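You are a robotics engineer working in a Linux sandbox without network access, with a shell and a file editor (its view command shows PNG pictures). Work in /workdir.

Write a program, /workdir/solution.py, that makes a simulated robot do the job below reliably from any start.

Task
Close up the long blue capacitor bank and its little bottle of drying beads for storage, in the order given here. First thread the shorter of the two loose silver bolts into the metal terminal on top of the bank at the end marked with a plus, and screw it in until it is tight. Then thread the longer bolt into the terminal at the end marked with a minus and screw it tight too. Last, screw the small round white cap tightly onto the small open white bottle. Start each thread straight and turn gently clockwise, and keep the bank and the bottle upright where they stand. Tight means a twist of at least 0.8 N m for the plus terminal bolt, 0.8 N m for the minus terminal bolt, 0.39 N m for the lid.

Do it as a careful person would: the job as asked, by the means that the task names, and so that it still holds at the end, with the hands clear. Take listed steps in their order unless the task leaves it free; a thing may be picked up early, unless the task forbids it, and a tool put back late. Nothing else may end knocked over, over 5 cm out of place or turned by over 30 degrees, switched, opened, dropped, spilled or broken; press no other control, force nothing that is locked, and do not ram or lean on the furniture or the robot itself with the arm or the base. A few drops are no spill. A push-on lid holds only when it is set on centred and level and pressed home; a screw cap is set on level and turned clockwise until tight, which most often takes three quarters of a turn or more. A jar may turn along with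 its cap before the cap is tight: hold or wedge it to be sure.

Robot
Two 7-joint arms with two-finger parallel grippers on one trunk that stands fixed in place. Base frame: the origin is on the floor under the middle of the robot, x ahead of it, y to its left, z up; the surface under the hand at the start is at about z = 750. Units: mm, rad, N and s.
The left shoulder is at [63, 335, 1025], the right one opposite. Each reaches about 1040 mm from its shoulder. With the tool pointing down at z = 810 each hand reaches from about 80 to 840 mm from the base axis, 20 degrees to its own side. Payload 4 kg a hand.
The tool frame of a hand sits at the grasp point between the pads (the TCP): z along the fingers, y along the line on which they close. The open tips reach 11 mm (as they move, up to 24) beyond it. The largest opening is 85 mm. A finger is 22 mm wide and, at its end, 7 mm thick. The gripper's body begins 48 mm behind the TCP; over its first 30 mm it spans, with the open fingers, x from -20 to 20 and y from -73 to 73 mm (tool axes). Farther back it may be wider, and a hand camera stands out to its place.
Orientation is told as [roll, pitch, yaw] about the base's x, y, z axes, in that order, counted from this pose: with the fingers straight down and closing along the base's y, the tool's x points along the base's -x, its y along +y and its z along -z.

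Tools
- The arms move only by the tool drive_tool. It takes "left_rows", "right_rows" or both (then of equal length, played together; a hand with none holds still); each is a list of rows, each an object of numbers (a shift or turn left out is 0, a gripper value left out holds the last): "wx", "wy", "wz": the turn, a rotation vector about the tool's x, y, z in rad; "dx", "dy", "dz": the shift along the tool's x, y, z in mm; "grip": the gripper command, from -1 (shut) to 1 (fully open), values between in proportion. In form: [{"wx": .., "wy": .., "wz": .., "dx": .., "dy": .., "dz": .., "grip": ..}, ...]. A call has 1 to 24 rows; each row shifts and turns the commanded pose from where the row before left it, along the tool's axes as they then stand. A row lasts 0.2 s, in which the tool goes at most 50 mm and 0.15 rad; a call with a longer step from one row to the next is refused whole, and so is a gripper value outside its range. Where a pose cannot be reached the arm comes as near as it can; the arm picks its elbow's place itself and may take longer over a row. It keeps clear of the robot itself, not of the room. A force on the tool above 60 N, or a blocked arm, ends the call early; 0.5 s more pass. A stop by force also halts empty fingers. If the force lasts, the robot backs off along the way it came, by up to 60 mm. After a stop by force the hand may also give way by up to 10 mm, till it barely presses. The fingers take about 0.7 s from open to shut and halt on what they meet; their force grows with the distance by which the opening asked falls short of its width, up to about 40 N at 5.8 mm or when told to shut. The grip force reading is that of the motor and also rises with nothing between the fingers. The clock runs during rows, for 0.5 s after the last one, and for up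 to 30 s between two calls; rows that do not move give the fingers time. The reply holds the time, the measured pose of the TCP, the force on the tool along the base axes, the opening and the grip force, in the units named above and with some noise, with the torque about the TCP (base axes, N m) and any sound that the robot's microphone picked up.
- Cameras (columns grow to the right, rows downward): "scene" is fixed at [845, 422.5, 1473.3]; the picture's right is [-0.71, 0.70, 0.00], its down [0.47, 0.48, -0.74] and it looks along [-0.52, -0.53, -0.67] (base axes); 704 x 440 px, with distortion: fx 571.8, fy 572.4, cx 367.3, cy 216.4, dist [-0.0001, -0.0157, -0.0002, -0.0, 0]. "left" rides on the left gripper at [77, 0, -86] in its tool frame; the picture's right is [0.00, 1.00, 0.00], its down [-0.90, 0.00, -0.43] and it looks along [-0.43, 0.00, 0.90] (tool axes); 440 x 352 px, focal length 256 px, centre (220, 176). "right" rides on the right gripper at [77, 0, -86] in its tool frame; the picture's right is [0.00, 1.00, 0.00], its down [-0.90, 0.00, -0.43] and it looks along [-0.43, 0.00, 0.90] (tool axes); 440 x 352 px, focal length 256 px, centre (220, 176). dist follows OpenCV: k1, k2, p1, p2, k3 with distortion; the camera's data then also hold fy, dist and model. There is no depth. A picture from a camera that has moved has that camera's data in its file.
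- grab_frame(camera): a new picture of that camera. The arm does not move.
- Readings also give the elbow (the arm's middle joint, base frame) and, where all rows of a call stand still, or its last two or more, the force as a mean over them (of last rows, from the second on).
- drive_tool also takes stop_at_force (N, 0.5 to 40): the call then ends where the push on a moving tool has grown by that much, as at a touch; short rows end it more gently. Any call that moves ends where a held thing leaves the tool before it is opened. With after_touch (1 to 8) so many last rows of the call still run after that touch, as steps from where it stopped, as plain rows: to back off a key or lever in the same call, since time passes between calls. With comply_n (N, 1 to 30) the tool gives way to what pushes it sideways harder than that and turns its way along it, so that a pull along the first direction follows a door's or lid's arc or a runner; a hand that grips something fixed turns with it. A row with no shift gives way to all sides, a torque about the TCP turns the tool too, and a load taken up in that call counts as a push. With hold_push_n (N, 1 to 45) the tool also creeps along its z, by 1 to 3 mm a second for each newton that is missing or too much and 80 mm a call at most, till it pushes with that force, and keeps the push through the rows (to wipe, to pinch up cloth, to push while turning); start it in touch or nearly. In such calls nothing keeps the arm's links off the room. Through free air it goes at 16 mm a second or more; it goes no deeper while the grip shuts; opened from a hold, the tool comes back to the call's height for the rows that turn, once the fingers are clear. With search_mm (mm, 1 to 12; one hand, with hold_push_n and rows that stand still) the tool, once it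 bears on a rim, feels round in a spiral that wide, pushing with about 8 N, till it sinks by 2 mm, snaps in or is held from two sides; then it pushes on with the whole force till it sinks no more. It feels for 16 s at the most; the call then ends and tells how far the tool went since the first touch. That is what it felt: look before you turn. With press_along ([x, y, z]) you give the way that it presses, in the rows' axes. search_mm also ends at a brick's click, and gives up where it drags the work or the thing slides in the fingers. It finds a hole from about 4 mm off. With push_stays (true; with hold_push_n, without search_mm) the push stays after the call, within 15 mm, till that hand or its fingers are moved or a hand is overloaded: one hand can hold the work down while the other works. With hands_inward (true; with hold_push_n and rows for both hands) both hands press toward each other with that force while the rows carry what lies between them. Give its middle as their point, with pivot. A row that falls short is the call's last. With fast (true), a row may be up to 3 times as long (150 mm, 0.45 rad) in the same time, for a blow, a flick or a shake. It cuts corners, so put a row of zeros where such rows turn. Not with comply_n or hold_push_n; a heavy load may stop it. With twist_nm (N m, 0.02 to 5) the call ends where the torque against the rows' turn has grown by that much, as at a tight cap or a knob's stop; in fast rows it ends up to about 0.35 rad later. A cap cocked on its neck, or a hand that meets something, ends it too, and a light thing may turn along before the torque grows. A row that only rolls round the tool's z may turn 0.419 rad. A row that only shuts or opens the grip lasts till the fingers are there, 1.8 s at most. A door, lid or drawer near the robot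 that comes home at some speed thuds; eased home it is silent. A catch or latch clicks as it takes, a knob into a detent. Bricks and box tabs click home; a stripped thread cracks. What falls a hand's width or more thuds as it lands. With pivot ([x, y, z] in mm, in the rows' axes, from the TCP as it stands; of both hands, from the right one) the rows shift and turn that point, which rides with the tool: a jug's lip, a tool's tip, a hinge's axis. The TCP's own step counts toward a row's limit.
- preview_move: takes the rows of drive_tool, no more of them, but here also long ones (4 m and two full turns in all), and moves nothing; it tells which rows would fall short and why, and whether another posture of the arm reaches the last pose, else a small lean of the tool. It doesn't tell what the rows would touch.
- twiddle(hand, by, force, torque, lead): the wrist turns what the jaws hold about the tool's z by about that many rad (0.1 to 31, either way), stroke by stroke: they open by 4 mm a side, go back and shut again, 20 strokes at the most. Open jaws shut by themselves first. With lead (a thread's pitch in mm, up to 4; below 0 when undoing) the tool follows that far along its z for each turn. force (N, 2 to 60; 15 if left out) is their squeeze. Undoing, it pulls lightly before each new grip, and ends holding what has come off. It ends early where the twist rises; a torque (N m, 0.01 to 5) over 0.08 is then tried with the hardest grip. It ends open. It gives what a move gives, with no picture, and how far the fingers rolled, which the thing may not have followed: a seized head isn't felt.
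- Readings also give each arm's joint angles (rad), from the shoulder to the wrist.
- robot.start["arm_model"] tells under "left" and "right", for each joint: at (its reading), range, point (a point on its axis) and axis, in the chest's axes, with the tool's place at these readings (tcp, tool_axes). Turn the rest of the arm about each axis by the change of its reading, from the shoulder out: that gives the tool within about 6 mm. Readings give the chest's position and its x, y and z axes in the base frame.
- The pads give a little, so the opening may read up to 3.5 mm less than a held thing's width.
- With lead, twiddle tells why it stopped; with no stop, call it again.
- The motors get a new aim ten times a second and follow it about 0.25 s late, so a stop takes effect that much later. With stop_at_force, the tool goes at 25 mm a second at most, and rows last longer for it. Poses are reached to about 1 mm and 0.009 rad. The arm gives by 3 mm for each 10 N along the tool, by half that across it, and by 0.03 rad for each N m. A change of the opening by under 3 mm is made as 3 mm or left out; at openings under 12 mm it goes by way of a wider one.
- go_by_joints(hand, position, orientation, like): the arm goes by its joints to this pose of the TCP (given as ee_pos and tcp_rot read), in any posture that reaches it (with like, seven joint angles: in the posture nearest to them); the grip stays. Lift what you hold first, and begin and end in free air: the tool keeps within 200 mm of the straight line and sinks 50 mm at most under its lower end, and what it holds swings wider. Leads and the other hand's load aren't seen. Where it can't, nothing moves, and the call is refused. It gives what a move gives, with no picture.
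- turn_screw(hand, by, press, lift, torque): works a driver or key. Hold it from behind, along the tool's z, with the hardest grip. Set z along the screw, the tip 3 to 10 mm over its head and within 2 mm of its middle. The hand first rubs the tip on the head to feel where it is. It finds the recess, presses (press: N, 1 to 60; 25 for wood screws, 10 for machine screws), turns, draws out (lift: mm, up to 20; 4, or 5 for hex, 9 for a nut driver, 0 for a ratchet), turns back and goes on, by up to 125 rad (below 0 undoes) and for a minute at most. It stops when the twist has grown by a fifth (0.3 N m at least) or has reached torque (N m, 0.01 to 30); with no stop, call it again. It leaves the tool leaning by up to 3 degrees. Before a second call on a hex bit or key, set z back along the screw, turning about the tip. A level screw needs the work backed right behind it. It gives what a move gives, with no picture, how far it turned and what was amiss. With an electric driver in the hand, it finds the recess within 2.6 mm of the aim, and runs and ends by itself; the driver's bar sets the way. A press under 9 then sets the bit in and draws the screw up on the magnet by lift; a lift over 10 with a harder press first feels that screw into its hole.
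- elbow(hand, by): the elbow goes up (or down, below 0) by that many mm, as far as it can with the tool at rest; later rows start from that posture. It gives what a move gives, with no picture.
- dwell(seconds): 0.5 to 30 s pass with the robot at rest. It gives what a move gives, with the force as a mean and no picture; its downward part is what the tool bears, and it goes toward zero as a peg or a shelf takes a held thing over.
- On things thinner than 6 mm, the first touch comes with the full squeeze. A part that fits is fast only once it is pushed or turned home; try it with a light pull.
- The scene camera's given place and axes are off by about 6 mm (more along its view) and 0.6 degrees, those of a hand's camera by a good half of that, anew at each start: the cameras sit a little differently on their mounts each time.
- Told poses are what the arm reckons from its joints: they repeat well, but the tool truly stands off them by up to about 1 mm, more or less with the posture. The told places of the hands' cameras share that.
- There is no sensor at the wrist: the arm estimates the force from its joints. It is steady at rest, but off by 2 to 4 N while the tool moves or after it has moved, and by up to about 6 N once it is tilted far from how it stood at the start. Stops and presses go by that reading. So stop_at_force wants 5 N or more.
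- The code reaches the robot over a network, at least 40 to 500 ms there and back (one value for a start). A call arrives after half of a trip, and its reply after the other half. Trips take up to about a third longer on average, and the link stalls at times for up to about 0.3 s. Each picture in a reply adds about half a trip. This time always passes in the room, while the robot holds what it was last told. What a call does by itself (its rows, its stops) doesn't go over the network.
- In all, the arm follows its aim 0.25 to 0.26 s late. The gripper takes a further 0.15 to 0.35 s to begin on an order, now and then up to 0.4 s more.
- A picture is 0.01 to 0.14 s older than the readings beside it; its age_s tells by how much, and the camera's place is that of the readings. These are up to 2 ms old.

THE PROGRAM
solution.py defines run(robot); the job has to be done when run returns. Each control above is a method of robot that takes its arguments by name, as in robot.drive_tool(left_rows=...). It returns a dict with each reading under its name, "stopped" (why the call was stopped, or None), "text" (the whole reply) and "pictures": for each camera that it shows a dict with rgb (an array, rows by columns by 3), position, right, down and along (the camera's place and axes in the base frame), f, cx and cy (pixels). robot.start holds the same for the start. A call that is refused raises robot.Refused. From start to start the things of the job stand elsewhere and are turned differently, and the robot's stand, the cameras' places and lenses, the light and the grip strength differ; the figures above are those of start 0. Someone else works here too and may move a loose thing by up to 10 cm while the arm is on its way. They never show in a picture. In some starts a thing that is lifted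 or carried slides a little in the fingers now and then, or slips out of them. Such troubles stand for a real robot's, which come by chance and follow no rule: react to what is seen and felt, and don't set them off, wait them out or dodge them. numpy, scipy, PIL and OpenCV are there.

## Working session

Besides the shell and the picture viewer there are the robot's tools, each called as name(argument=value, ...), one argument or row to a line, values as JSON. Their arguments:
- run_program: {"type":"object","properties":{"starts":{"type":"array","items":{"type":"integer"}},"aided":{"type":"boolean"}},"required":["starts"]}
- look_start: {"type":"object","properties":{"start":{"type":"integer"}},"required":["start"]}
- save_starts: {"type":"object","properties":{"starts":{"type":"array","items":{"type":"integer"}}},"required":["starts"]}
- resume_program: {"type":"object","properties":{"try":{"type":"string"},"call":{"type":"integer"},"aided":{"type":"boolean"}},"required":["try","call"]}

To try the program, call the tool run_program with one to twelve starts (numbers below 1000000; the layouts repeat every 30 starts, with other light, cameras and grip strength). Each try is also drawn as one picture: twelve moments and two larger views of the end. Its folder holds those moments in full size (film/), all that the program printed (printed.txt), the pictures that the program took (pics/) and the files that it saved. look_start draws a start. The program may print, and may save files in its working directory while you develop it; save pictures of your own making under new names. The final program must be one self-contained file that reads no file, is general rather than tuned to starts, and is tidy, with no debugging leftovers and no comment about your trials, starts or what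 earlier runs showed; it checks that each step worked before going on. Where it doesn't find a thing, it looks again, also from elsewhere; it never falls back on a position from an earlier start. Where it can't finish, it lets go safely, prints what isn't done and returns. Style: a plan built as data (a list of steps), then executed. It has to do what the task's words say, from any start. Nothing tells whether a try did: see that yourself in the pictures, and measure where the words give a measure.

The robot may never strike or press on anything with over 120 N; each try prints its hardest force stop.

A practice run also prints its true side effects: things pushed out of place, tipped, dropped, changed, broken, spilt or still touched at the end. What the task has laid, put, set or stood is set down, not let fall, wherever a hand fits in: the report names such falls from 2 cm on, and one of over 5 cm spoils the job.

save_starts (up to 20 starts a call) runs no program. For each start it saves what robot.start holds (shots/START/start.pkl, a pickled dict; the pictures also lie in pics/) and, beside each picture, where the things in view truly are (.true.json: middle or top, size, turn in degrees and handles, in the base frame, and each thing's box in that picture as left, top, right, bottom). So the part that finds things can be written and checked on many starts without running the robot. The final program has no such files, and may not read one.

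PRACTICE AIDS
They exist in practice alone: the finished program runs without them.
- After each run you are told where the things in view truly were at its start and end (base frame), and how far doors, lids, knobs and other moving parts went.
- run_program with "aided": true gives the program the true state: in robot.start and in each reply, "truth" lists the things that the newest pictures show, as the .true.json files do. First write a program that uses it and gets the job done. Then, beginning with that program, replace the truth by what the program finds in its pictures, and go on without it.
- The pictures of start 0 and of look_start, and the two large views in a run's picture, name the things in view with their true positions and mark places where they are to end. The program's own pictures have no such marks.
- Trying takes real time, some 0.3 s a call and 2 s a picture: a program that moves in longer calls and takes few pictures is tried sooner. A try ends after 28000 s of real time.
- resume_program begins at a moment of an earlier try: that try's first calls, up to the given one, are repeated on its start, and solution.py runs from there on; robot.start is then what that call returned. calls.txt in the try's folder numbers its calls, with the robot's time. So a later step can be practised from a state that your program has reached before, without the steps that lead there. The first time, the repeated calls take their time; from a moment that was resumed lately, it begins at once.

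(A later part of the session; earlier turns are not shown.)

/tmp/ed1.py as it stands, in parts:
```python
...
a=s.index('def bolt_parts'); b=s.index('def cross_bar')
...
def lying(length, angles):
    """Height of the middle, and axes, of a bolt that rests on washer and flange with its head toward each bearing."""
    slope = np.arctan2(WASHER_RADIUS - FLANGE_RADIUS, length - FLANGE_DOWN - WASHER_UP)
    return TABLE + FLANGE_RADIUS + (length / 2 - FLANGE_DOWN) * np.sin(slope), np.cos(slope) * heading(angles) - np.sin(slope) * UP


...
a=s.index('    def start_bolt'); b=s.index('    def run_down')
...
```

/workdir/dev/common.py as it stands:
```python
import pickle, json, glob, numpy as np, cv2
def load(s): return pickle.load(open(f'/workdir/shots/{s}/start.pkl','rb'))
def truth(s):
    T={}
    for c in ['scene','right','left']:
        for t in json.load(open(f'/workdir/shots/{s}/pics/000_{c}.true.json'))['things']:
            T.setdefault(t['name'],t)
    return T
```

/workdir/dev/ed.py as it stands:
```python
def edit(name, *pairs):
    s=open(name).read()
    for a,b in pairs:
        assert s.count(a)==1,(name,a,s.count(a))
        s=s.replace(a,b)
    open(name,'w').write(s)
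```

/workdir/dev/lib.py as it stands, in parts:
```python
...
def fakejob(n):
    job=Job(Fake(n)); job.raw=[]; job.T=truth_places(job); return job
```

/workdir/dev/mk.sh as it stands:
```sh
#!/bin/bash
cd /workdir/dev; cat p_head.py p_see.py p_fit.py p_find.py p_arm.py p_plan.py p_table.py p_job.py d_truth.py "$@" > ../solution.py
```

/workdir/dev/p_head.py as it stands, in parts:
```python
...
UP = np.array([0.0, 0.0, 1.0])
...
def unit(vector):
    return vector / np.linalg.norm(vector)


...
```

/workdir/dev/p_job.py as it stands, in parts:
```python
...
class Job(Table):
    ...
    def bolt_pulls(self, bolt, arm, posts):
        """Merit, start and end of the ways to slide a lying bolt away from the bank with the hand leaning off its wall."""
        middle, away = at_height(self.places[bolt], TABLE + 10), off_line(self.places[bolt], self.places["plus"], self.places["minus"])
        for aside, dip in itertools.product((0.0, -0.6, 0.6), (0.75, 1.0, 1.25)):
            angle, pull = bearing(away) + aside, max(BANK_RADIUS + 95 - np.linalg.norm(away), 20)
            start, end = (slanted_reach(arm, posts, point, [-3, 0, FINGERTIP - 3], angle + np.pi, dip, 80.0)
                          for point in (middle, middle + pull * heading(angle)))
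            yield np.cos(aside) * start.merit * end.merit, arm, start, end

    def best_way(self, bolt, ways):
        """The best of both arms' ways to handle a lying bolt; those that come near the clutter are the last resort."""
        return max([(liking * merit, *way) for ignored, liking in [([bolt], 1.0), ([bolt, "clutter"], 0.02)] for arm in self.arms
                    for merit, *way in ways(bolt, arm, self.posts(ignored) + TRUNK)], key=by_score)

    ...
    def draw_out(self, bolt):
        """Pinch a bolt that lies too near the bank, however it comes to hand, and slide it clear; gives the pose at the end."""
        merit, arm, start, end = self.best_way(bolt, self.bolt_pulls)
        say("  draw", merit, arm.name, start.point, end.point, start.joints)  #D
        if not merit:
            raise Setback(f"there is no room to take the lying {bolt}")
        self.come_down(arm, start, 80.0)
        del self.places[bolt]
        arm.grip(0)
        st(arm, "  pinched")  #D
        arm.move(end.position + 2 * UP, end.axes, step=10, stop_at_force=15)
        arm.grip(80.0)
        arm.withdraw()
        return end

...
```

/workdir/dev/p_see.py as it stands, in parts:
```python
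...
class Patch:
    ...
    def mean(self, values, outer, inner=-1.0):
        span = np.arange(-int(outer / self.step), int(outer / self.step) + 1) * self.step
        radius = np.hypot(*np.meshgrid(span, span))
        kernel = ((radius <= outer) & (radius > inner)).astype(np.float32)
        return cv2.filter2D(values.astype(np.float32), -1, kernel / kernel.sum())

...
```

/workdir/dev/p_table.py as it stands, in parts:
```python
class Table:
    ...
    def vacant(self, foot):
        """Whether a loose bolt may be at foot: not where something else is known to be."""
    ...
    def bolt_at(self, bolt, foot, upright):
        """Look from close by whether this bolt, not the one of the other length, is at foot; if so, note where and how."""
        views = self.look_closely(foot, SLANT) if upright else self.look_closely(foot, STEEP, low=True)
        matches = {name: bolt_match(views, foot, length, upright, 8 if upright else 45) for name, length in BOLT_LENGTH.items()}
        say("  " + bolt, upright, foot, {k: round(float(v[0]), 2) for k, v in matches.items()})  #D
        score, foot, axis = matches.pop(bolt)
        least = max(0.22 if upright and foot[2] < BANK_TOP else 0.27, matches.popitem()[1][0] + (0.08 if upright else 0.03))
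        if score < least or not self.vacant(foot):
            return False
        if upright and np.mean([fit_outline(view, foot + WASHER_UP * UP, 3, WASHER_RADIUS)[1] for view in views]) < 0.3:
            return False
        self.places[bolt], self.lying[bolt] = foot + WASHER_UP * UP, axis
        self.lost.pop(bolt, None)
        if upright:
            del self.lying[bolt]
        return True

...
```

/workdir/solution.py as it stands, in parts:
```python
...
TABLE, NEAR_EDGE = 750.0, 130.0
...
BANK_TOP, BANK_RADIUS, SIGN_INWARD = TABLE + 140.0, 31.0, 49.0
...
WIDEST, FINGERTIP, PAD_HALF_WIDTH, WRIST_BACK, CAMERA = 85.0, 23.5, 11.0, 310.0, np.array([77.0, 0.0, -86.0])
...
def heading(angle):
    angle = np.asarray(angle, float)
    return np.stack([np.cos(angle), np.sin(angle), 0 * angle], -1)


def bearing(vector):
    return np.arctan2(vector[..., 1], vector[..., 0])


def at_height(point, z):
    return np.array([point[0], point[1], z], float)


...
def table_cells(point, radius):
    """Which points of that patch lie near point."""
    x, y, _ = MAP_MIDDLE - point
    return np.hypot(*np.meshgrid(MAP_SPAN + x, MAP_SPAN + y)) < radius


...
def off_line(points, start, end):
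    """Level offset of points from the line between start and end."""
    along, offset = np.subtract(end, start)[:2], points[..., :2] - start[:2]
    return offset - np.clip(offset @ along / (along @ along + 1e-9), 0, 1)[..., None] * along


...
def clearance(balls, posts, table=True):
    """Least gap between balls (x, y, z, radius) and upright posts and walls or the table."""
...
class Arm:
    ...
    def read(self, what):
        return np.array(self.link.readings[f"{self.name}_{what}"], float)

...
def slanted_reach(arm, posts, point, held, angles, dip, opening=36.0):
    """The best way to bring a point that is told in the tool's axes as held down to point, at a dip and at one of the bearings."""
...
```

```bash
cd /workdir/runs; grep -n "" 054_start253/log.txt | cut -c1-200 | grep -v -E "STEP|bank|bottle|  cap|bolt (True|False)|clutter|CAL|signs" | head -120
```

```text
5:  sight cap [374.68, 24.22, 762.0] off [1.09, 6.95] 1.0
6:  sight cap [372.23, 22.89, 762.0] off [-1.36, 5.63] 1.0
7:  sight cap [374.52, 21.19, 762.0] off [0.92, 3.92] 1.0
8:  sight cap [366.84, 17.82, 762.0] off [-6.76, 0.55] 1.0
9:  sight cap [364.65, 19.3, 762.0] off [-8.94, 2.04] 1.0
10:  sight cap [364.83, 16.72, 762.0] off [-8.77, -0.55] 1.0
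13:  sight cap [367.0, 22.57, 762.0] off [-2.72, 2.26] 1.0
14:  sight cap [368.17, 23.65, 762.0] off [-1.56, 3.33] 0.94
15:  sight cap [366.91, 22.21, 762.0] off [-2.81, 1.9] 0.99
16:  sight cap [372.13, 17.13, 762.0] off [2.41, -3.18] 0.99
17:  sight cap [372.95, 18.57, 762.0] off [3.23, -1.75] 0.95
18:  sight cap [373.01, 18.27, 762.0] off [3.29, -2.05] 1.0
36:  pick short bolt right 0.96 angle -51.31 dip 90.0 24.0
37:  locate [381.24, -279.45, 750.0] 0.27 [-0.25, -0.83, 0.0] [[-0.1, 0.1, 0.74], [-1.5, -0.8, 0.62], [-0.8, -0.4, 0.63]]
38:  locate [381.24, -279.42, 750.0] 0.26 [-1.28, -0.76, 0.0] [[-0.2, 0.1, 0.77], [-1.5, -0.8, 0.64], [-0.7, -0.6, 0.66]]
39:  gripped [381.6, -279.4, 794.8] yaw [0.0, 0.4, 128.57] F [0.0, 0.5, -1.6] T [-0.19, -0.05, -0.11] 16.3  []
41:SETBACK the right hand was stopped in row 19 (right hand): the held thing left the tool; the commanded pose is now the measured one
57:  stand 0.01 right False [412.12, -346.45, 764.0] 93.0 [-0.9, 0.28, -1.2, 1.67, 0.27, 1.37, 1.29] [-0.95, 0.19, -1.17, 1.73, 0.18, 1.34, -1.57] -75.0
58:  gripped [410.7, -315.5, 775.7] yaw [0.29, -0.17, -87.09] F [0.7, -0.4, -1.8] T [-0.04, 0.1, 0.0] 16.8  []
59:      truth plus terminal bolt [411.0, -331.0, 787.0] 18.0 99
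60:      truth minus terminal bolt [380.0, -120.0, 784.0] 90.0 0
61:      truth plus terminal bolt [387.0, -294.0, 1046.0] -151.0 98
62:      truth minus terminal bolt [380.0, -120.0, 784.0] 90.0 0
63:  set down [390.1, -309.3, 776.0] yaw [-0.11, 0.0, 105.2] F [0.8, 1.4, -0.2] T [-0.34, 0.09, -0.02] 16.8 stopped in row 17 (r []
64:      truth plus terminal bolt [387.0, -294.0, 762.0] -150.0 99
65:      truth minus terminal bolt [380.0, -120.0, 784.0] 90.0 0
67:  stand 0.65 right True [384.76, -279.32, 764.0] -78.0 [-0.16, 0.28, 0.36, 1.69, -0.55, 1.64, -0.75] [-1.09, 0.5, -0.62, 1.87, -0.66, 1.49, 2.3] 90.0
68:  gripped [394.3, -322.4, 777.9] yaw [-0.57, -35.58, 102.33] F [1.3, 0.2, 0.5] T [-0.16, 0.17, 0.05] 17.7  []
69:      truth plus terminal bolt [388.0, -293.0, 786.0] -149.0 99
70:      truth minus terminal bolt [380.0, -120.0, 784.0] 90.0 0
71:  swing -1.83 -0.46
72:      truth plus terminal bolt [382.0, -278.0, 834.0] -62.0 2
73:      truth minus terminal bolt [380.0, -120.0, 784.0] 90.0 0
74:  set down [381.2, -299.8, 802.1] yaw [-0.11, 63.2, -90.07] F [-0.5, -0.9, 3.2] T [-0.38, 0.07, -0.09] 17.7 stopped in row 17 (r []
75:      truth plus terminal bolt [382.0, -279.0, 776.0] -62.0 0
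76:      truth minus terminal bolt [380.0, -120.0, 784.0] 90.0 0
80:  pick short bolt right 0.96 angle -51.31 dip 90.0 24.0
81:  locate [384.61, -279.14, 750.0] 0.23 [-0.85, -0.33, 0.0] [[1.3, 0.3, 0.75], [-5.1, -0.2, 0.55], [-2.8, 0.7, 0.66]]
82:  locate [384.79, -279.21, 750.0] 0.27 [-2.32, 0.49, 0.0] [[1.2, 0.4, 0.78], [-5.3, -0.2, 0.58], [-3.6, 1.3, 0.66]]
83:  gripped [385.2, -279.9, 794.2] yaw [-0.29, -0.17, 128.92] F [0.9, -0.3, -0.6] T [-0.06, 0.13, -0.01] 16.8  []
85:  sight terminal [342.3, -175.69, 893.0] off [-0.13, -0.46] 0.96
86:      truth plus terminal bolt [361.0, -209.0, 941.0] 107.0 1
87:  touch slid 14.0 [342.7, -174.4, 951.2] yaw [0.0, -0.29, -61.31] F [0.0, -2.1, -1.7] T [0.08, -0.05, 0.04] 17.2 stopped in row 6 (ri []
88:      truth plus terminal bolt [339.0, -174.0, 919.0] 106.0 15
89:  swing 6.42 5.5
90:  sight terminal [342.41, -176.65, 893.0] off [0.11, -0.96] 0.98
91:      truth plus terminal bolt [356.0, -206.0, 941.0] 106.0 16
92:  swing 7.79 5.96
93:  sight terminal [342.08, -176.38, 893.0] off [-0.33, 0.27] 0.96
94:      truth plus terminal bolt [357.0, -206.0, 940.0] 107.0 7
95:  swing -1.83 0.46
96:  touch slid 0.3 [340.6, -174.3, 951.2] yaw [5.9, -8.02, -61.99] F [1.2, -1.0, 0.3] T [0.12, 0.1, -0.01] 16.8 stopped in row 16 (r []
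97:      truth plus terminal bolt [342.0, -176.0, 919.0] 106.0 7
98:  swing -3.21 5.04
99:  sight terminal [341.81, -176.21, 893.0] off [-0.27, 0.18] 0.96
100:      truth plus terminal bolt [356.0, -207.0, 941.0] 106.0 7
101:  swing -1.83 2.75
102:  sight terminal [341.95, -176.22, 893.0] off [0.14, -0.02] 0.96
103:      truth plus terminal bolt [356.0, -207.0, 941.0] 107.0 8
104:  swing 0.0 0.46
105:  touch slid -0.6 [340.1, -175.1, 950.6] yaw [9.11, -5.61, -61.82] F [2.7, 0.6, 1.0] T [-0.09, 0.57, 0.05] 16.8 stopped in row 17 (r []
106:      truth plus terminal bolt [341.0, -176.0, 919.0] 107.0 8
107:  swing -0.92 0.46
108:  turned [343.0, -178.0, 949.3] yaw [9.28, -5.67, 117.97] F [2.0, 1.1, 6.6] T [-0.17, 0.71, -0.04] 16.3  []
109:  pulled [342.7, -178.0, 955.9] yaw [9.28, -5.61, 118.09] F [0.0, 0.7, -0.7] T [-0.27, 0.06, 0.04] 16.3  []
110:  sight terminal [342.12, -176.54, 893.0] off [0.17, -0.32] 0.95
111:      truth plus terminal bolt [355.0, -211.0, 943.0] 108.0 10
112:  swing -7.79 9.63
113:  sight terminal [341.88, -176.68, 893.0] off [-0.23, -0.14] 0.84
114:      truth plus terminal bolt [355.0, -209.0, 942.0] 109.0 9
115:  swing 0.46 -1.83
116:  touch slid -0.7 [340.7, -178.4, 949.5] yaw [18.22, 1.78, -62.22] F [1.2, -2.2, 0.1] T [0.18, 0.09, 0.32] 16.3 stopped in row 19 (r []
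117:      truth plus terminal bolt [343.0, -176.0, 919.0] 109.0 9
118:  swing 1.38 -2.29
119:  turned [346.6, -175.3, 937.3] yaw [17.99, 1.72, 117.63] F [-0.6, -2.0, 4.7] T [-0.25, -0.02, 0.05] 16.8  []
120:  pulled [346.4, -174.2, 944.3] yaw [18.39, 1.38, 117.91] F [0.5, 0.5, -1.1] T [-0.24, 0.17, -0.1] 16.8  []
121:  sight terminal [342.03, -176.98, 893.0] off [0.14, -0.31] 0.88
122:      truth plus terminal bolt [355.0, -211.0, 954.0] 104.0 9
123:  swing -13.75 -6.88
124:  sight terminal [342.48, -177.2, 893.0] off [0.45, -0.22] 0.84
125:      truth plus terminal bolt [357.0, -212.0, 955.0] 103.0 16
126:  swing -3.21 -2.29
127:  sight terminal [342.6, -177.33, 893.0] off [0.12, -0.13] 0.94
128:      truth plus terminal bolt [356.0, -212.0, 955.0] 102.0 18
129:  swing 0.0 0.0
130:  touch slid -13.5 [339.5, -181.4, 936.1] yaw [8.71, 18.74, -64.29] F [-0.1, -0.2, -0.9] T [-0.15, 0.01, 0.06] 16.8  []
131:      truth plus terminal bolt [337.0, -178.0, 919.0] 102.0 19
132:  sight terminal [342.6, -177.24, 893.0] off [0.0, 0.09] 0.93
133:      truth plus terminal bolt [357.0, -212.0, 954.0] 102.0 18
134:  swing 0.46 -0.46
135:  touch slid -13.5 [340.1, -183.2, 936.1] yaw [8.31, 18.79, -64.69] F [-0.5, -0.8, 0.4] T [0.0, -0.07, 0.06] 16.8  []
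136:      truth plus terminal bolt [338.0, -179.0, 919.0] 101.0 19
137:  sight terminal [342.47, -177.34, 893.0] off [-0.13, -0.11] 0.94
138:      truth plus terminal bolt [358.0, -214.0, 953.0] 102.0 16
139:  swing -2.75 0.46
140:  touch slid -12.7 [342.5, -183.5, 936.9] yaw [8.31, 18.79, -64.29] F [1.2, 0.1, -0.5] T [-0.09, 0.23, 0.15] 16.8  []
141:      truth plus terminal bolt [341.0, -181.0, 919.0] 102.0 16
142:SETBACK the thread did not catch
158:  stand 0.0 left True [368.31, -246.48, 764.0] 147.0 [0.69, 0.66, -1.1, 1.44, 1.2, 1.24, 1.75] [1.13, 1.07, -1.09, 1.04, 1.93, 1.91, -1.88] 0.0
159:  draw 0.73 right [354.46, -237.49, 760.0] [353.46, -303.52, 760.0] [-1.22, 0.25, -0.9, 1.98, -0.6, 1.34, 2.11]
160:  pinched [354.1, -251.5, 777.0] yaw [0.23, 47.38, -90.87] F [0.1, -4.4, 2.4] T [0.2, 0.31, 0.34] 23.2  []
162:  stand 0.01 right False [354.53, -308.35, 764.0] 126.0 [-1.19, -0.12, -1.19, 1.85, -0.12, 1.34, 2.23] [-0.95, 0.19, -1.17, 1.73, 0.18, 1.34, -1.57] -75.0
163:  gripped [337.1, -283.4, 774.5] yaw [0.29, 0.11, -54.2] F [0.6, -0.3, -0.9] T [-0.06, 0.1, 0.1] 17.2  []
164:      truth plus terminal bolt [345.0, -296.0, 787.0] 77.0 99
165:      truth minus terminal bolt [380.0, -120.0, 784.0] 90.0 0
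166:      truth plus terminal bolt [387.0, -295.0, 1047.0] -125.0 99
167:      truth minus terminal bolt [380.0, -120.0, 784.0] 90.0 0
168:  set down [387.9, -308.8, 774.4] yaw [0.0, 0.0, 104.51] F [0.8, 0.9, 1.2] T [-0.31, 0.17, -0.03] 17.2 stopped in row 17 (r []
169:      truth plus terminal bolt [385.0, -294.0, 762.0] -123.0 99
170:      truth minus terminal bolt [380.0, -120.0, 784.0] 90.0 0
172:  stand 0.65 right True [382.84, -278.85, 764.0] -78.0 [-0.16, 0.28, 0.36, 1.69, -0.54, 1.64, -0.75] [-1.09, 0.5, -0.62, 1.87, -0.66, 1.49, 2.3] 90.0
173:  gripped [391.9, -321.4, 777.1] yaw [0.06, -35.52, 102.1] F [1.2, 0.3, 1.1] T [-0.24, 0.21, 0.15] 17.2  []
174:      truth plus terminal bolt [385.0, -294.0, 787.0] -120.0 99
175:      truth minus terminal bolt [380.0, -120.0, 784.0] 90.0 0
176:  swing -3.21 3.67
177:      truth plus terminal bolt [382.0, -278.0, 834.0] -80.0 4
178:      truth minus terminal bolt [380.0, -120.0, 784.0] 90.0 0
179:  set down [380.8, -298.3, 802.8] yaw [-7.68, 59.42, -96.83] F [2.0, 0.8, 3.2] T [-0.53, 0.24, 0.33] 17.2 stopped in row 16 (r []
180:      truth plus terminal bolt [379.0, -280.0, 776.0] -81.0 0
181:      truth minus terminal bolt [380.0, -120.0, 784.0] 90.0 0
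```

```bash
cd /workdir/dev; mkdir -p bak7; cp p_*.py bak7/; python - <<'E'
from ed import edit
edit('p_table.py',("""        if score < least or not self.vacant(foot):
            return False
""","""        if score < least or score < 0.35 and not self.vacant(foot):
            return False
"""))
edit('p_job.py',('''        """Merit, start and end of the ways to slide a lying bolt away from the bank with the hand leaning off its wall."""
        middle, away = at_height(self.places[bolt], TABLE + 10), off_line(self.places[bolt], self.places["plus"], self.places["minus"])
        for aside, dip in itertools.product((0.0, -0.6, 0.6), (0.75, 1.0, 1.25)):
            angle, pull = bearing(away) + aside, max(BANK_RADIUS + 95 - np.linalg.norm(away), 20)
            start, end = (slanted_reach(arm, posts, point, [-3, 0, FINGERTIP - 3], angle + np.pi, dip, 80.0)
                          for point in (middle, middle + pull * heading(angle)))
''','''        """Merit, start and end of the ways to slide a lying bolt into the open, with the hand leaning off the bank's wall."""
        def room(goal):
            path = np.pad(np.linspace(middle, goal, 4), [(0, 0), (0, 1)])[:, None]
            return clearance(path, posts, table=False).clip(max=100).sum() * self.first_bare[table_cells(goal, 60)].mean()

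        middle, away = at_height(self.places[bolt], TABLE + 10), off_line(self.places[bolt], self.places["plus"], self.places["minus"])
        goal = max(middle + 75 * heading(np.arange(12) * np.pi / 6), key=room)
        for aside, dip in itertools.product((0.0, -0.6, 0.6), (0.75, 1.0, 1.25)):
            start, end = (slanted_reach(arm, posts, point, [-3, 0, FINGERTIP - 3], bearing(-away) + aside, dip, 80.0)
                          for point in (middle, goal))
'''),('''Pinch a bolt that lies too near the bank, however''','''Pinch a bolt that lies too near other things, however'''))
E
./mk.sh; python -c "
import ast;ast.parse(open('/workdir/solution.py').read())"; cat lib.py | head -60; cat p_see.py p_fit.py
```

```text
import sys; sys.path.insert(0,'/workdir/dev')
from common import *
for _f in 'p_head p_see p_fit p_find p_arm p_plan p_table p_job d_truth'.split(): exec(compile(open(f'/workdir/dev/{_f}.py').read(),_f+'.py','exec'))
class Fake:
    def __init__(s,n): s.start=load(n); s.start['truth']=list(truth(n).values())
def fakejob(n):
    job=Job(Fake(n)); job.raw=[]; job.T=truth_places(job); return job

class View:
    """A hand camera's picture; error is that camera's mounting error in its own axes."""

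    def __init__(self, picture, error=np.zeros(6)):
        self.picture = picture
        self.rgb = np.asarray(picture["rgb"], np.float32)
        axes = rigid([picture["right"], picture["down"], picture["along"]])
        self.place = np.array(picture["position"], float) + error[:3] @ axes
        self.axes = turn(error[3:]) @ axes
        self.focal, self.middle = picture["f"], np.array([picture["cx"], picture["cy"]])

    def project(self, points):
        local = (points - self.place) @ self.axes.T
        return local[..., :2] / np.maximum(local[..., 2:], 1.0) * self.focal + self.middle

    def on_plane(self, pixel, z):
        return self.behind(self.place + np.append((pixel - self.middle) / self.focal, 1.0) @ self.axes, z)

    def behind(self, points, z):
        """Where the lines of sight through points meet the level z."""
        rays = points - self.place
        return self.place + rays * (z - self.place[2]) / rays[..., 2:]

    def sees(self, points, margin=2):
        pixels = self.project(points)
        return ((pixels > margin) & (pixels < np.array(self.rgb.shape[1::-1]) - 1 - margin)).all(-1)

    def colours(self, points):
        pixels = self.project(points).astype(np.float32)
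        found = cv2.remap(self.rgb, pixels, None, cv2.INTER_CUBIC, borderMode=cv2.BORDER_REPLICATE)
        return found.clip(0, 255)

    def pixel_size(self, point):
        return np.linalg.norm(point - self.place) / self.focal


class Patch:
    """A view redrawn as from straight above, true to scale at the height of centre."""

    def __init__(self, view, centre, half, step):
        self.step = step
        span = np.arange(-round(half / step), round(half / step) + 1) * step
        self.points = np.dstack([*np.meshgrid(span, span), np.zeros((len(span),) * 2)]) + centre
        self.rgb, self.seen = view.colours(self.points), view.sees(self.points)
        self.grey = self.rgb.mean(-1) + 4
        self.pixel = max(view.pixel_size(at_height(view.place, centre[2])), 0.8)
        tone = cv2.GaussianBlur(np.sqrt(self.rgb + 4), (0, 0), max(0.6 * self.pixel / step, 0.7))
        down, right = np.gradient(tone, step / self.pixel, axis=(0, 1))
        slope = right + 1j * down
        power, direction = (abs(slope) ** 2).sum(-1), (slope ** 2).sum(-1) * self.seen
        strongest = cv2.dilate(power, np.ones((2 * round(self.pixel / step) + 1,) * 2))
        self.edges, self.grain, self.busy = direction / (strongest + 0.04), direction / (power + 0.01), power / (power + 0.15)

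    def follows(self, a, b, angle):
        t = np.linspace(0, 2 * np.pi, 256, endpoint=False)
        rim = (a * np.cos(t) + 1j * b * np.sin(t)) * np.exp(1j * angle) / self.step
        normal = np.exp(2j * (angle + np.arctan2(a * np.sin(t), b * np.cos(t))))
        half = int(a / self.step) + 1
        kernel = np.zeros((2 * half + 1,) * 2, np.complex64)
        np.add.at(kernel, (np.rint(rim.imag).astype(int) + half, np.rint(rim.real).astype(int) + half), normal / len(t))
        return sum(cv2.filter2D(part(self.edges).astype(np.float32), -1, part(kernel).copy()) for part in (np.real, np.imag))

    def outline(self, a, b=None, angle=0.0):
        """How well an edge follows an ellipse about each point, and none runs just outside it."""
        b, gap = b or a, 2.5 * self.pixel
        return self.follows(a, b, angle) - 0.7 * self.follows(a + gap, b + gap, angle).clip(0)

    def mean(self, values, outer, inner=-1.0):
        span = np.arange(-int(outer / self.step), int(outer / self.step) + 1) * self.step
        radius = np.hypot(*np.meshgrid(span, span))
        kernel = ((radius <= outer) & (radius > inner)).astype(np.float32)
        return cv2.filter2D(values.astype(np.float32), -1, kernel / kernel.sum())

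    def roughness(self, outer, inner=-1.0):
        mean = self.mean(self.grey, outer, inner)
        return np.sqrt(np.maximum(self.mean(self.grey ** 2, outer, inner) / mean ** 2 - 1, 0))

    def glints(self):
        """How much fine detail each point shows, as bright metal does; a straight edge counts half, a shadow not at all."""
        def blur(values, pixels):
            return cv2.GaussianBlur(np.float32(values), (0, 0), pixels * self.pixel / self.step)

        fine = blur(np.sqrt(self.grey), 0.7) - blur(np.sqrt(self.grey), 2)
        down, right = np.gradient(fine, self.step / self.pixel)
        detail, power = blur(fine ** 2, 1), blur(right ** 2 + down ** 2, 2)
        corner = power - np.hypot(blur(right ** 2 - down ** 2, 2), blur(2 * right * down, 2))
        return (detail / (detail + 0.02) + corner / (corner + 0.1 * power + 0.002)) / 2

    def blue(self):
        return self.rgb[..., 2] > 1.25 * self.rgb[..., :2].max(-1) + 4

    def plain(self):
        return self.rgb.min(-1) + 12 > 0.45 * self.rgb.max(-1)

    def peaks(self, score, least):
        size = 2 * int(12 / self.step) + 1
        top = (score > least) & (score >= cv2.dilate(score, np.ones((size, size), np.uint8)))
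        return sorted(zip(score[top], self.points[top]), key=by_score, reverse=True)


def on_table(patch):
    return ramp(patch.mean(patch.plain() & (patch.grey > 0.3 * np.median(patch.grey)), 27, 18), 0.5, 0.8)


def terminal_score(layer, z=TERMINAL_Z, radius=TERMINAL_RADIUS):
    patch = layer(z)
    blue = patch.blue()
    return (patch.outline(radius) * ramp(patch.mean(blue, radius + 15, radius + 3), 0.1, 0.35)
            * ramp(patch.mean(blue, 9), 0.7, 0.3))


def bolt_score(layer):
    foot, flanges = layer(TABLE + WASHER_UP), []
    for length in BOLT_LENGTH.values():
        head = layer(TABLE + length - 6)
        flanges.append(cv2.dilate(head.outline(FLANGE_RADIUS), np.ones((3, 3))).clip(0)
                       * ramp(head.roughness(8), 0.03, 0.08) * ramp(head.mean(head.plain(), 8), 0.5, 0.8))
    return np.sqrt(foot.outline(WASHER_RADIUS).clip(0) * np.max(flanges, 0)) * on_table(foot)


def cap_score(layer, z=TABLE + CAP_HEIGHT):
    patch = layer(z)
    lighter = patch.mean(patch.grey, 12) / patch.mean(patch.grey, 21, 17)
    return (patch.outline(CAP_RADIUS) * ramp(patch.roughness(11), 0.13, 0.07) * on_table(patch)
            * patch.mean(patch.plain(), 12) * ramp(lighter, 0.85, 1.0))


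def mouth_score(layer):
    patch = layer(MOUTH_Z)
    oval = np.max([patch.outline(*MOUTH_AXES, angle) for angle in np.arange(8) * np.pi / 8], 0)
    darker = patch.mean(patch.grey, 5) / patch.mean(patch.grey, 15, 11.5)
    return (oval * ramp(darker, 0.6, 0.35) * ramp(patch.roughness(16, 12), 0.45, 0.25)
            * ramp(patch.mean(patch.plain(), 16, 11), 0.6, 0.9))


KINDS = {
    "terminal": (terminal_score, TERMINAL_Z),
    "washer": (lambda layer: terminal_score(layer, SEAT_Z + 2, WASHER_RADIUS), SEAT_Z + 2),
    "bolt": (bolt_score, TABLE + WASHER_UP),
    "cap": (cap_score, TABLE + CAP_HEIGHT),
    "bottle": (mouth_score, MOUTH_Z),
    "capped bottle": (lambda layer: cap_score(layer, CAPPED_Z), CAPPED_Z),
}

def fit_outline(view, guess, search, a, b=None):
    """Centre and quality of the level circle or ellipse near guess; the arc toward the camera does not count."""
    patch = Patch(view, guess, search + a + 6, 0.4)
    near = np.linalg.norm(patch.points - guess, axis=-1) <= search
    angles = np.arange(12) * np.pi / 12 if b else [0.0]
    scores = np.array([patch.outline(a, b, angle) * near for angle in angles])
    best = np.unravel_index(scores.argmax(), scores.shape)
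    centre, angle, grown = patch.points[best[1:]].copy(), angles[best[0]], 0.0
    t = np.linspace(0, 2 * np.pi, 120, endpoint=False)
    for reach in (1.8, 1.2):
        rim = np.c_[a * np.cos(t), (b or a) * np.sin(t), 0 * t] @ turn(angle * UP).T
        normal = heading(angle + np.arctan2(a * np.sin(t), (b or a) * np.cos(t)))
        offsets = grown + np.linspace(-reach, reach, 41) * patch.pixel
        profile = view.colours(centre + rim[:, None] + normal[:, None] * offsets[:, None])
        slope = np.linalg.norm(np.gradient(cv2.GaussianBlur(profile, (0, 0), 3, sigmaY=1), axis=1), axis=-1)
        edge = slope.argmax(1)
        hidden = normal @ (view.place - centre) > 0.12 * (view.place[2] - centre[2]) + 0.25 * apart(view.place, centre)
        used = (edge > 3) & (edge < 37) & ~hidden
        if used.sum() < 20:
            return centre, 0.0
        model = np.c_[normal[:, :2], np.ones(len(t)), np.cross(rim, normal)[:, 2]][used]
        prior = np.array([0.0, 0.0, 1.0, 1.0])
        fit = least_squares(lambda x: np.r_[model @ x - offsets[edge[used]], prior * x],
                            np.zeros(4), loss="cauchy", f_scale=0.2 * patch.pixel)
        centre[:2] += fit.x[:2]
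        grown, angle = fit.x[2], angle + fit.x[3]
    agreeing = (abs(fit.fun[:-4]) < 0.35 * patch.pixel).sum() / (~hidden).sum()
    return centre, agreeing * ramp(scores.max(), 0.1, 0.25)


def sight(view, what, guess, search, *half_axes):
    """Centre of a round or oval thing that should be near guess."""
    centre, quality = fit_outline(view, guess, search, *half_axes)
    say("  sight", what, centre, "off", (centre - guess)[:2], quality)  #D
    if quality < 0.3:
        raise Setback(f"the {what} is not where it was")
    return centre


def mount_error(views, centres):
    """The camera's mounting error from several sightings of one point, and the misfit left."""
    pixels = [view.project(centre) for view, centre in zip(views, centres)]

    def misfit(x):
        seen = [View(view.picture, x[:6]).on_plane(pixel, centres[0][2])[:2] for view, pixel in zip(views, pixels)]
        return np.r_[np.ravel(seen - x[6:]), x[:3] / 25, x[3:6] / 0.05]

    fit = least_squares(misfit, np.r_[np.zeros(6), centres[0][:2]], loss="soft_l1", f_scale=0.3, x_scale="jac")
    return fit.x[:6], at_height(fit.x[6:], centres[0][2]), abs(fit.fun[:-6]).max()
```

```bash
cd /workdir/dev; cat > t50.py <<'E'
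from lib import *
import time
job=fakejob(2); job.first_bare=np.ones((609,609),bool)
u=unit(job.places['plus']-job.places['minus']); n=np.cross(UP,u)
mid=(job.places['plus']+job.places['minus'])/2
for s in (1,-1):
    job.places['short bolt']=at_height(mid+s*45*n,759.3); job.lying['short bolt']=u
    t=time.time(); m,arm,a,b=job.best_way('short bolt',job.bolt_pulls); print(m,arm.name,a.point.round(),b.point.round(),(s*n).round(2),time.time()-t)
print(job.places)
E
python t50.py
```

```text
0.0 left [491. -32. 760.] [426. -69. 760.] [-0.97  0.24  0.  ] 5.505245208740234
0.0 left [579. -54. 760.] [654. -54. 760.] [ 0.97 -0.24 -0.  ] 5.649193048477173
{'plus': array([574.51396578, 115.47107962, 893.        ]), 'minus': array([ 495.64742781, -200.84532714,  893.        ]), 'short bolt': array([578.74400448, -53.57360906, 759.3       ]), 'long bolt': array([430. ,  30. , 759.3]), 'cap': array([420., 170., 762.]), 'bottle': array([547., 227., 814.])}
```

```bash
cd /workdir/dev; cat > t50.py <<'E'
from lib import *
import time
def old(self, bolt, arm, posts):
    middle, away = at_height(self.places[bolt], TABLE + 10), off_line(self.places[bolt], self.places["plus"], self.places["minus"])
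    for aside, dip in itertools.product((0.0, -0.6, 0.6), (0.75, 1.0, 1.25)):
        angle, pull = bearing(away) + aside, max(BANK_RADIUS + 95 - np.linalg.norm(away), 20)
        start, end = (slanted_reach(arm, posts, point, [-3, 0, FINGERTIP - 3], angle + np.pi, dip, 80.0)
                      for point in (middle, middle + pull * heading(angle)))
        yield np.cos(aside) * start.merit * end.merit, arm, start, end
for k in (0,2,3,5,8,11):
  job=fakejob(k); job.first_bare=np.ones((609,609),bool)
  u=unit(job.places['plus']-job.places['minus']); n=np.cross(UP,u); n*=-np.sign(n[0])
  for f in (0.15,0.5,0.85):
    mid=(job.places['plus']*f+job.places['minus']*(1-f))
    job.places['short bolt']=at_height(mid+50*n,759.3); job.lying['short bolt']=u
    m,arm,a,b=job.best_way('short bolt',job.bolt_pulls); m2=job.best_way('short bolt',functools.partial(old,job))[0]; print(k,f,round(m,2),round(m2,2),arm.name,a.point.round(),b.point.round())
E
python t50.py
```

```text
0 0.15 0.0 0.0 left [492.  52. 760.] [454. -13. 760.]
0 0.5 1.0 1.0 left [520. -58. 760.] [445. -58. 760.]
0 0.85 1.0 1.0 left [ 547. -169.  760.] [ 472. -169.  760.]
2 0.15 0.57 0.39 left [ 459. -141.  760.] [ 384. -141.  760.]
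2 0.5 0.0 0.0 left [487. -31. 760.] [422. -68. 760.]
2 0.85 0.0 0.0 left [514.  80. 760.] [449. 118. 760.]
3 0.15 0.68 1.0 right [632.   7. 760.] [557.   7. 760.]
3 0.5 0.62 0.0 left [ 604. -103.  760.] [ 529. -103.  760.]
3 0.85 1.0 1.0 left [ 577. -214.  760.] [ 502. -214.  760.]
5 0.15 0.0 0.0 left [ 362. -208.  760.] [ 298. -170.  760.]
5 0.5 0.0 0.0 left [ 405. -102.  760.] [ 330. -102.  760.]
5 0.85 0.0 0.0 left [448.   4. 760.] [383.  41. 760.]
8 0.15 0.59 0.55 left [ 593. -222.  760.] [ 518. -222.  760.]
8 0.5 1.0 1.0 left [ 565. -112.  760.] [ 490. -112.  760.]
8 0.85 0.0 0.0 left [538.  -1. 760.] [500. -66. 760.]
11 0.15 0.65 0.6 left [496. -82. 760.] [ 431. -120.  760.]
11 0.5 0.0 0.0 left [ 563. -174.  760.] [ 498. -212.  760.]
11 0.85 0.62 0.67 right [ 630. -267.  760.] [ 565. -304.  760.]
```

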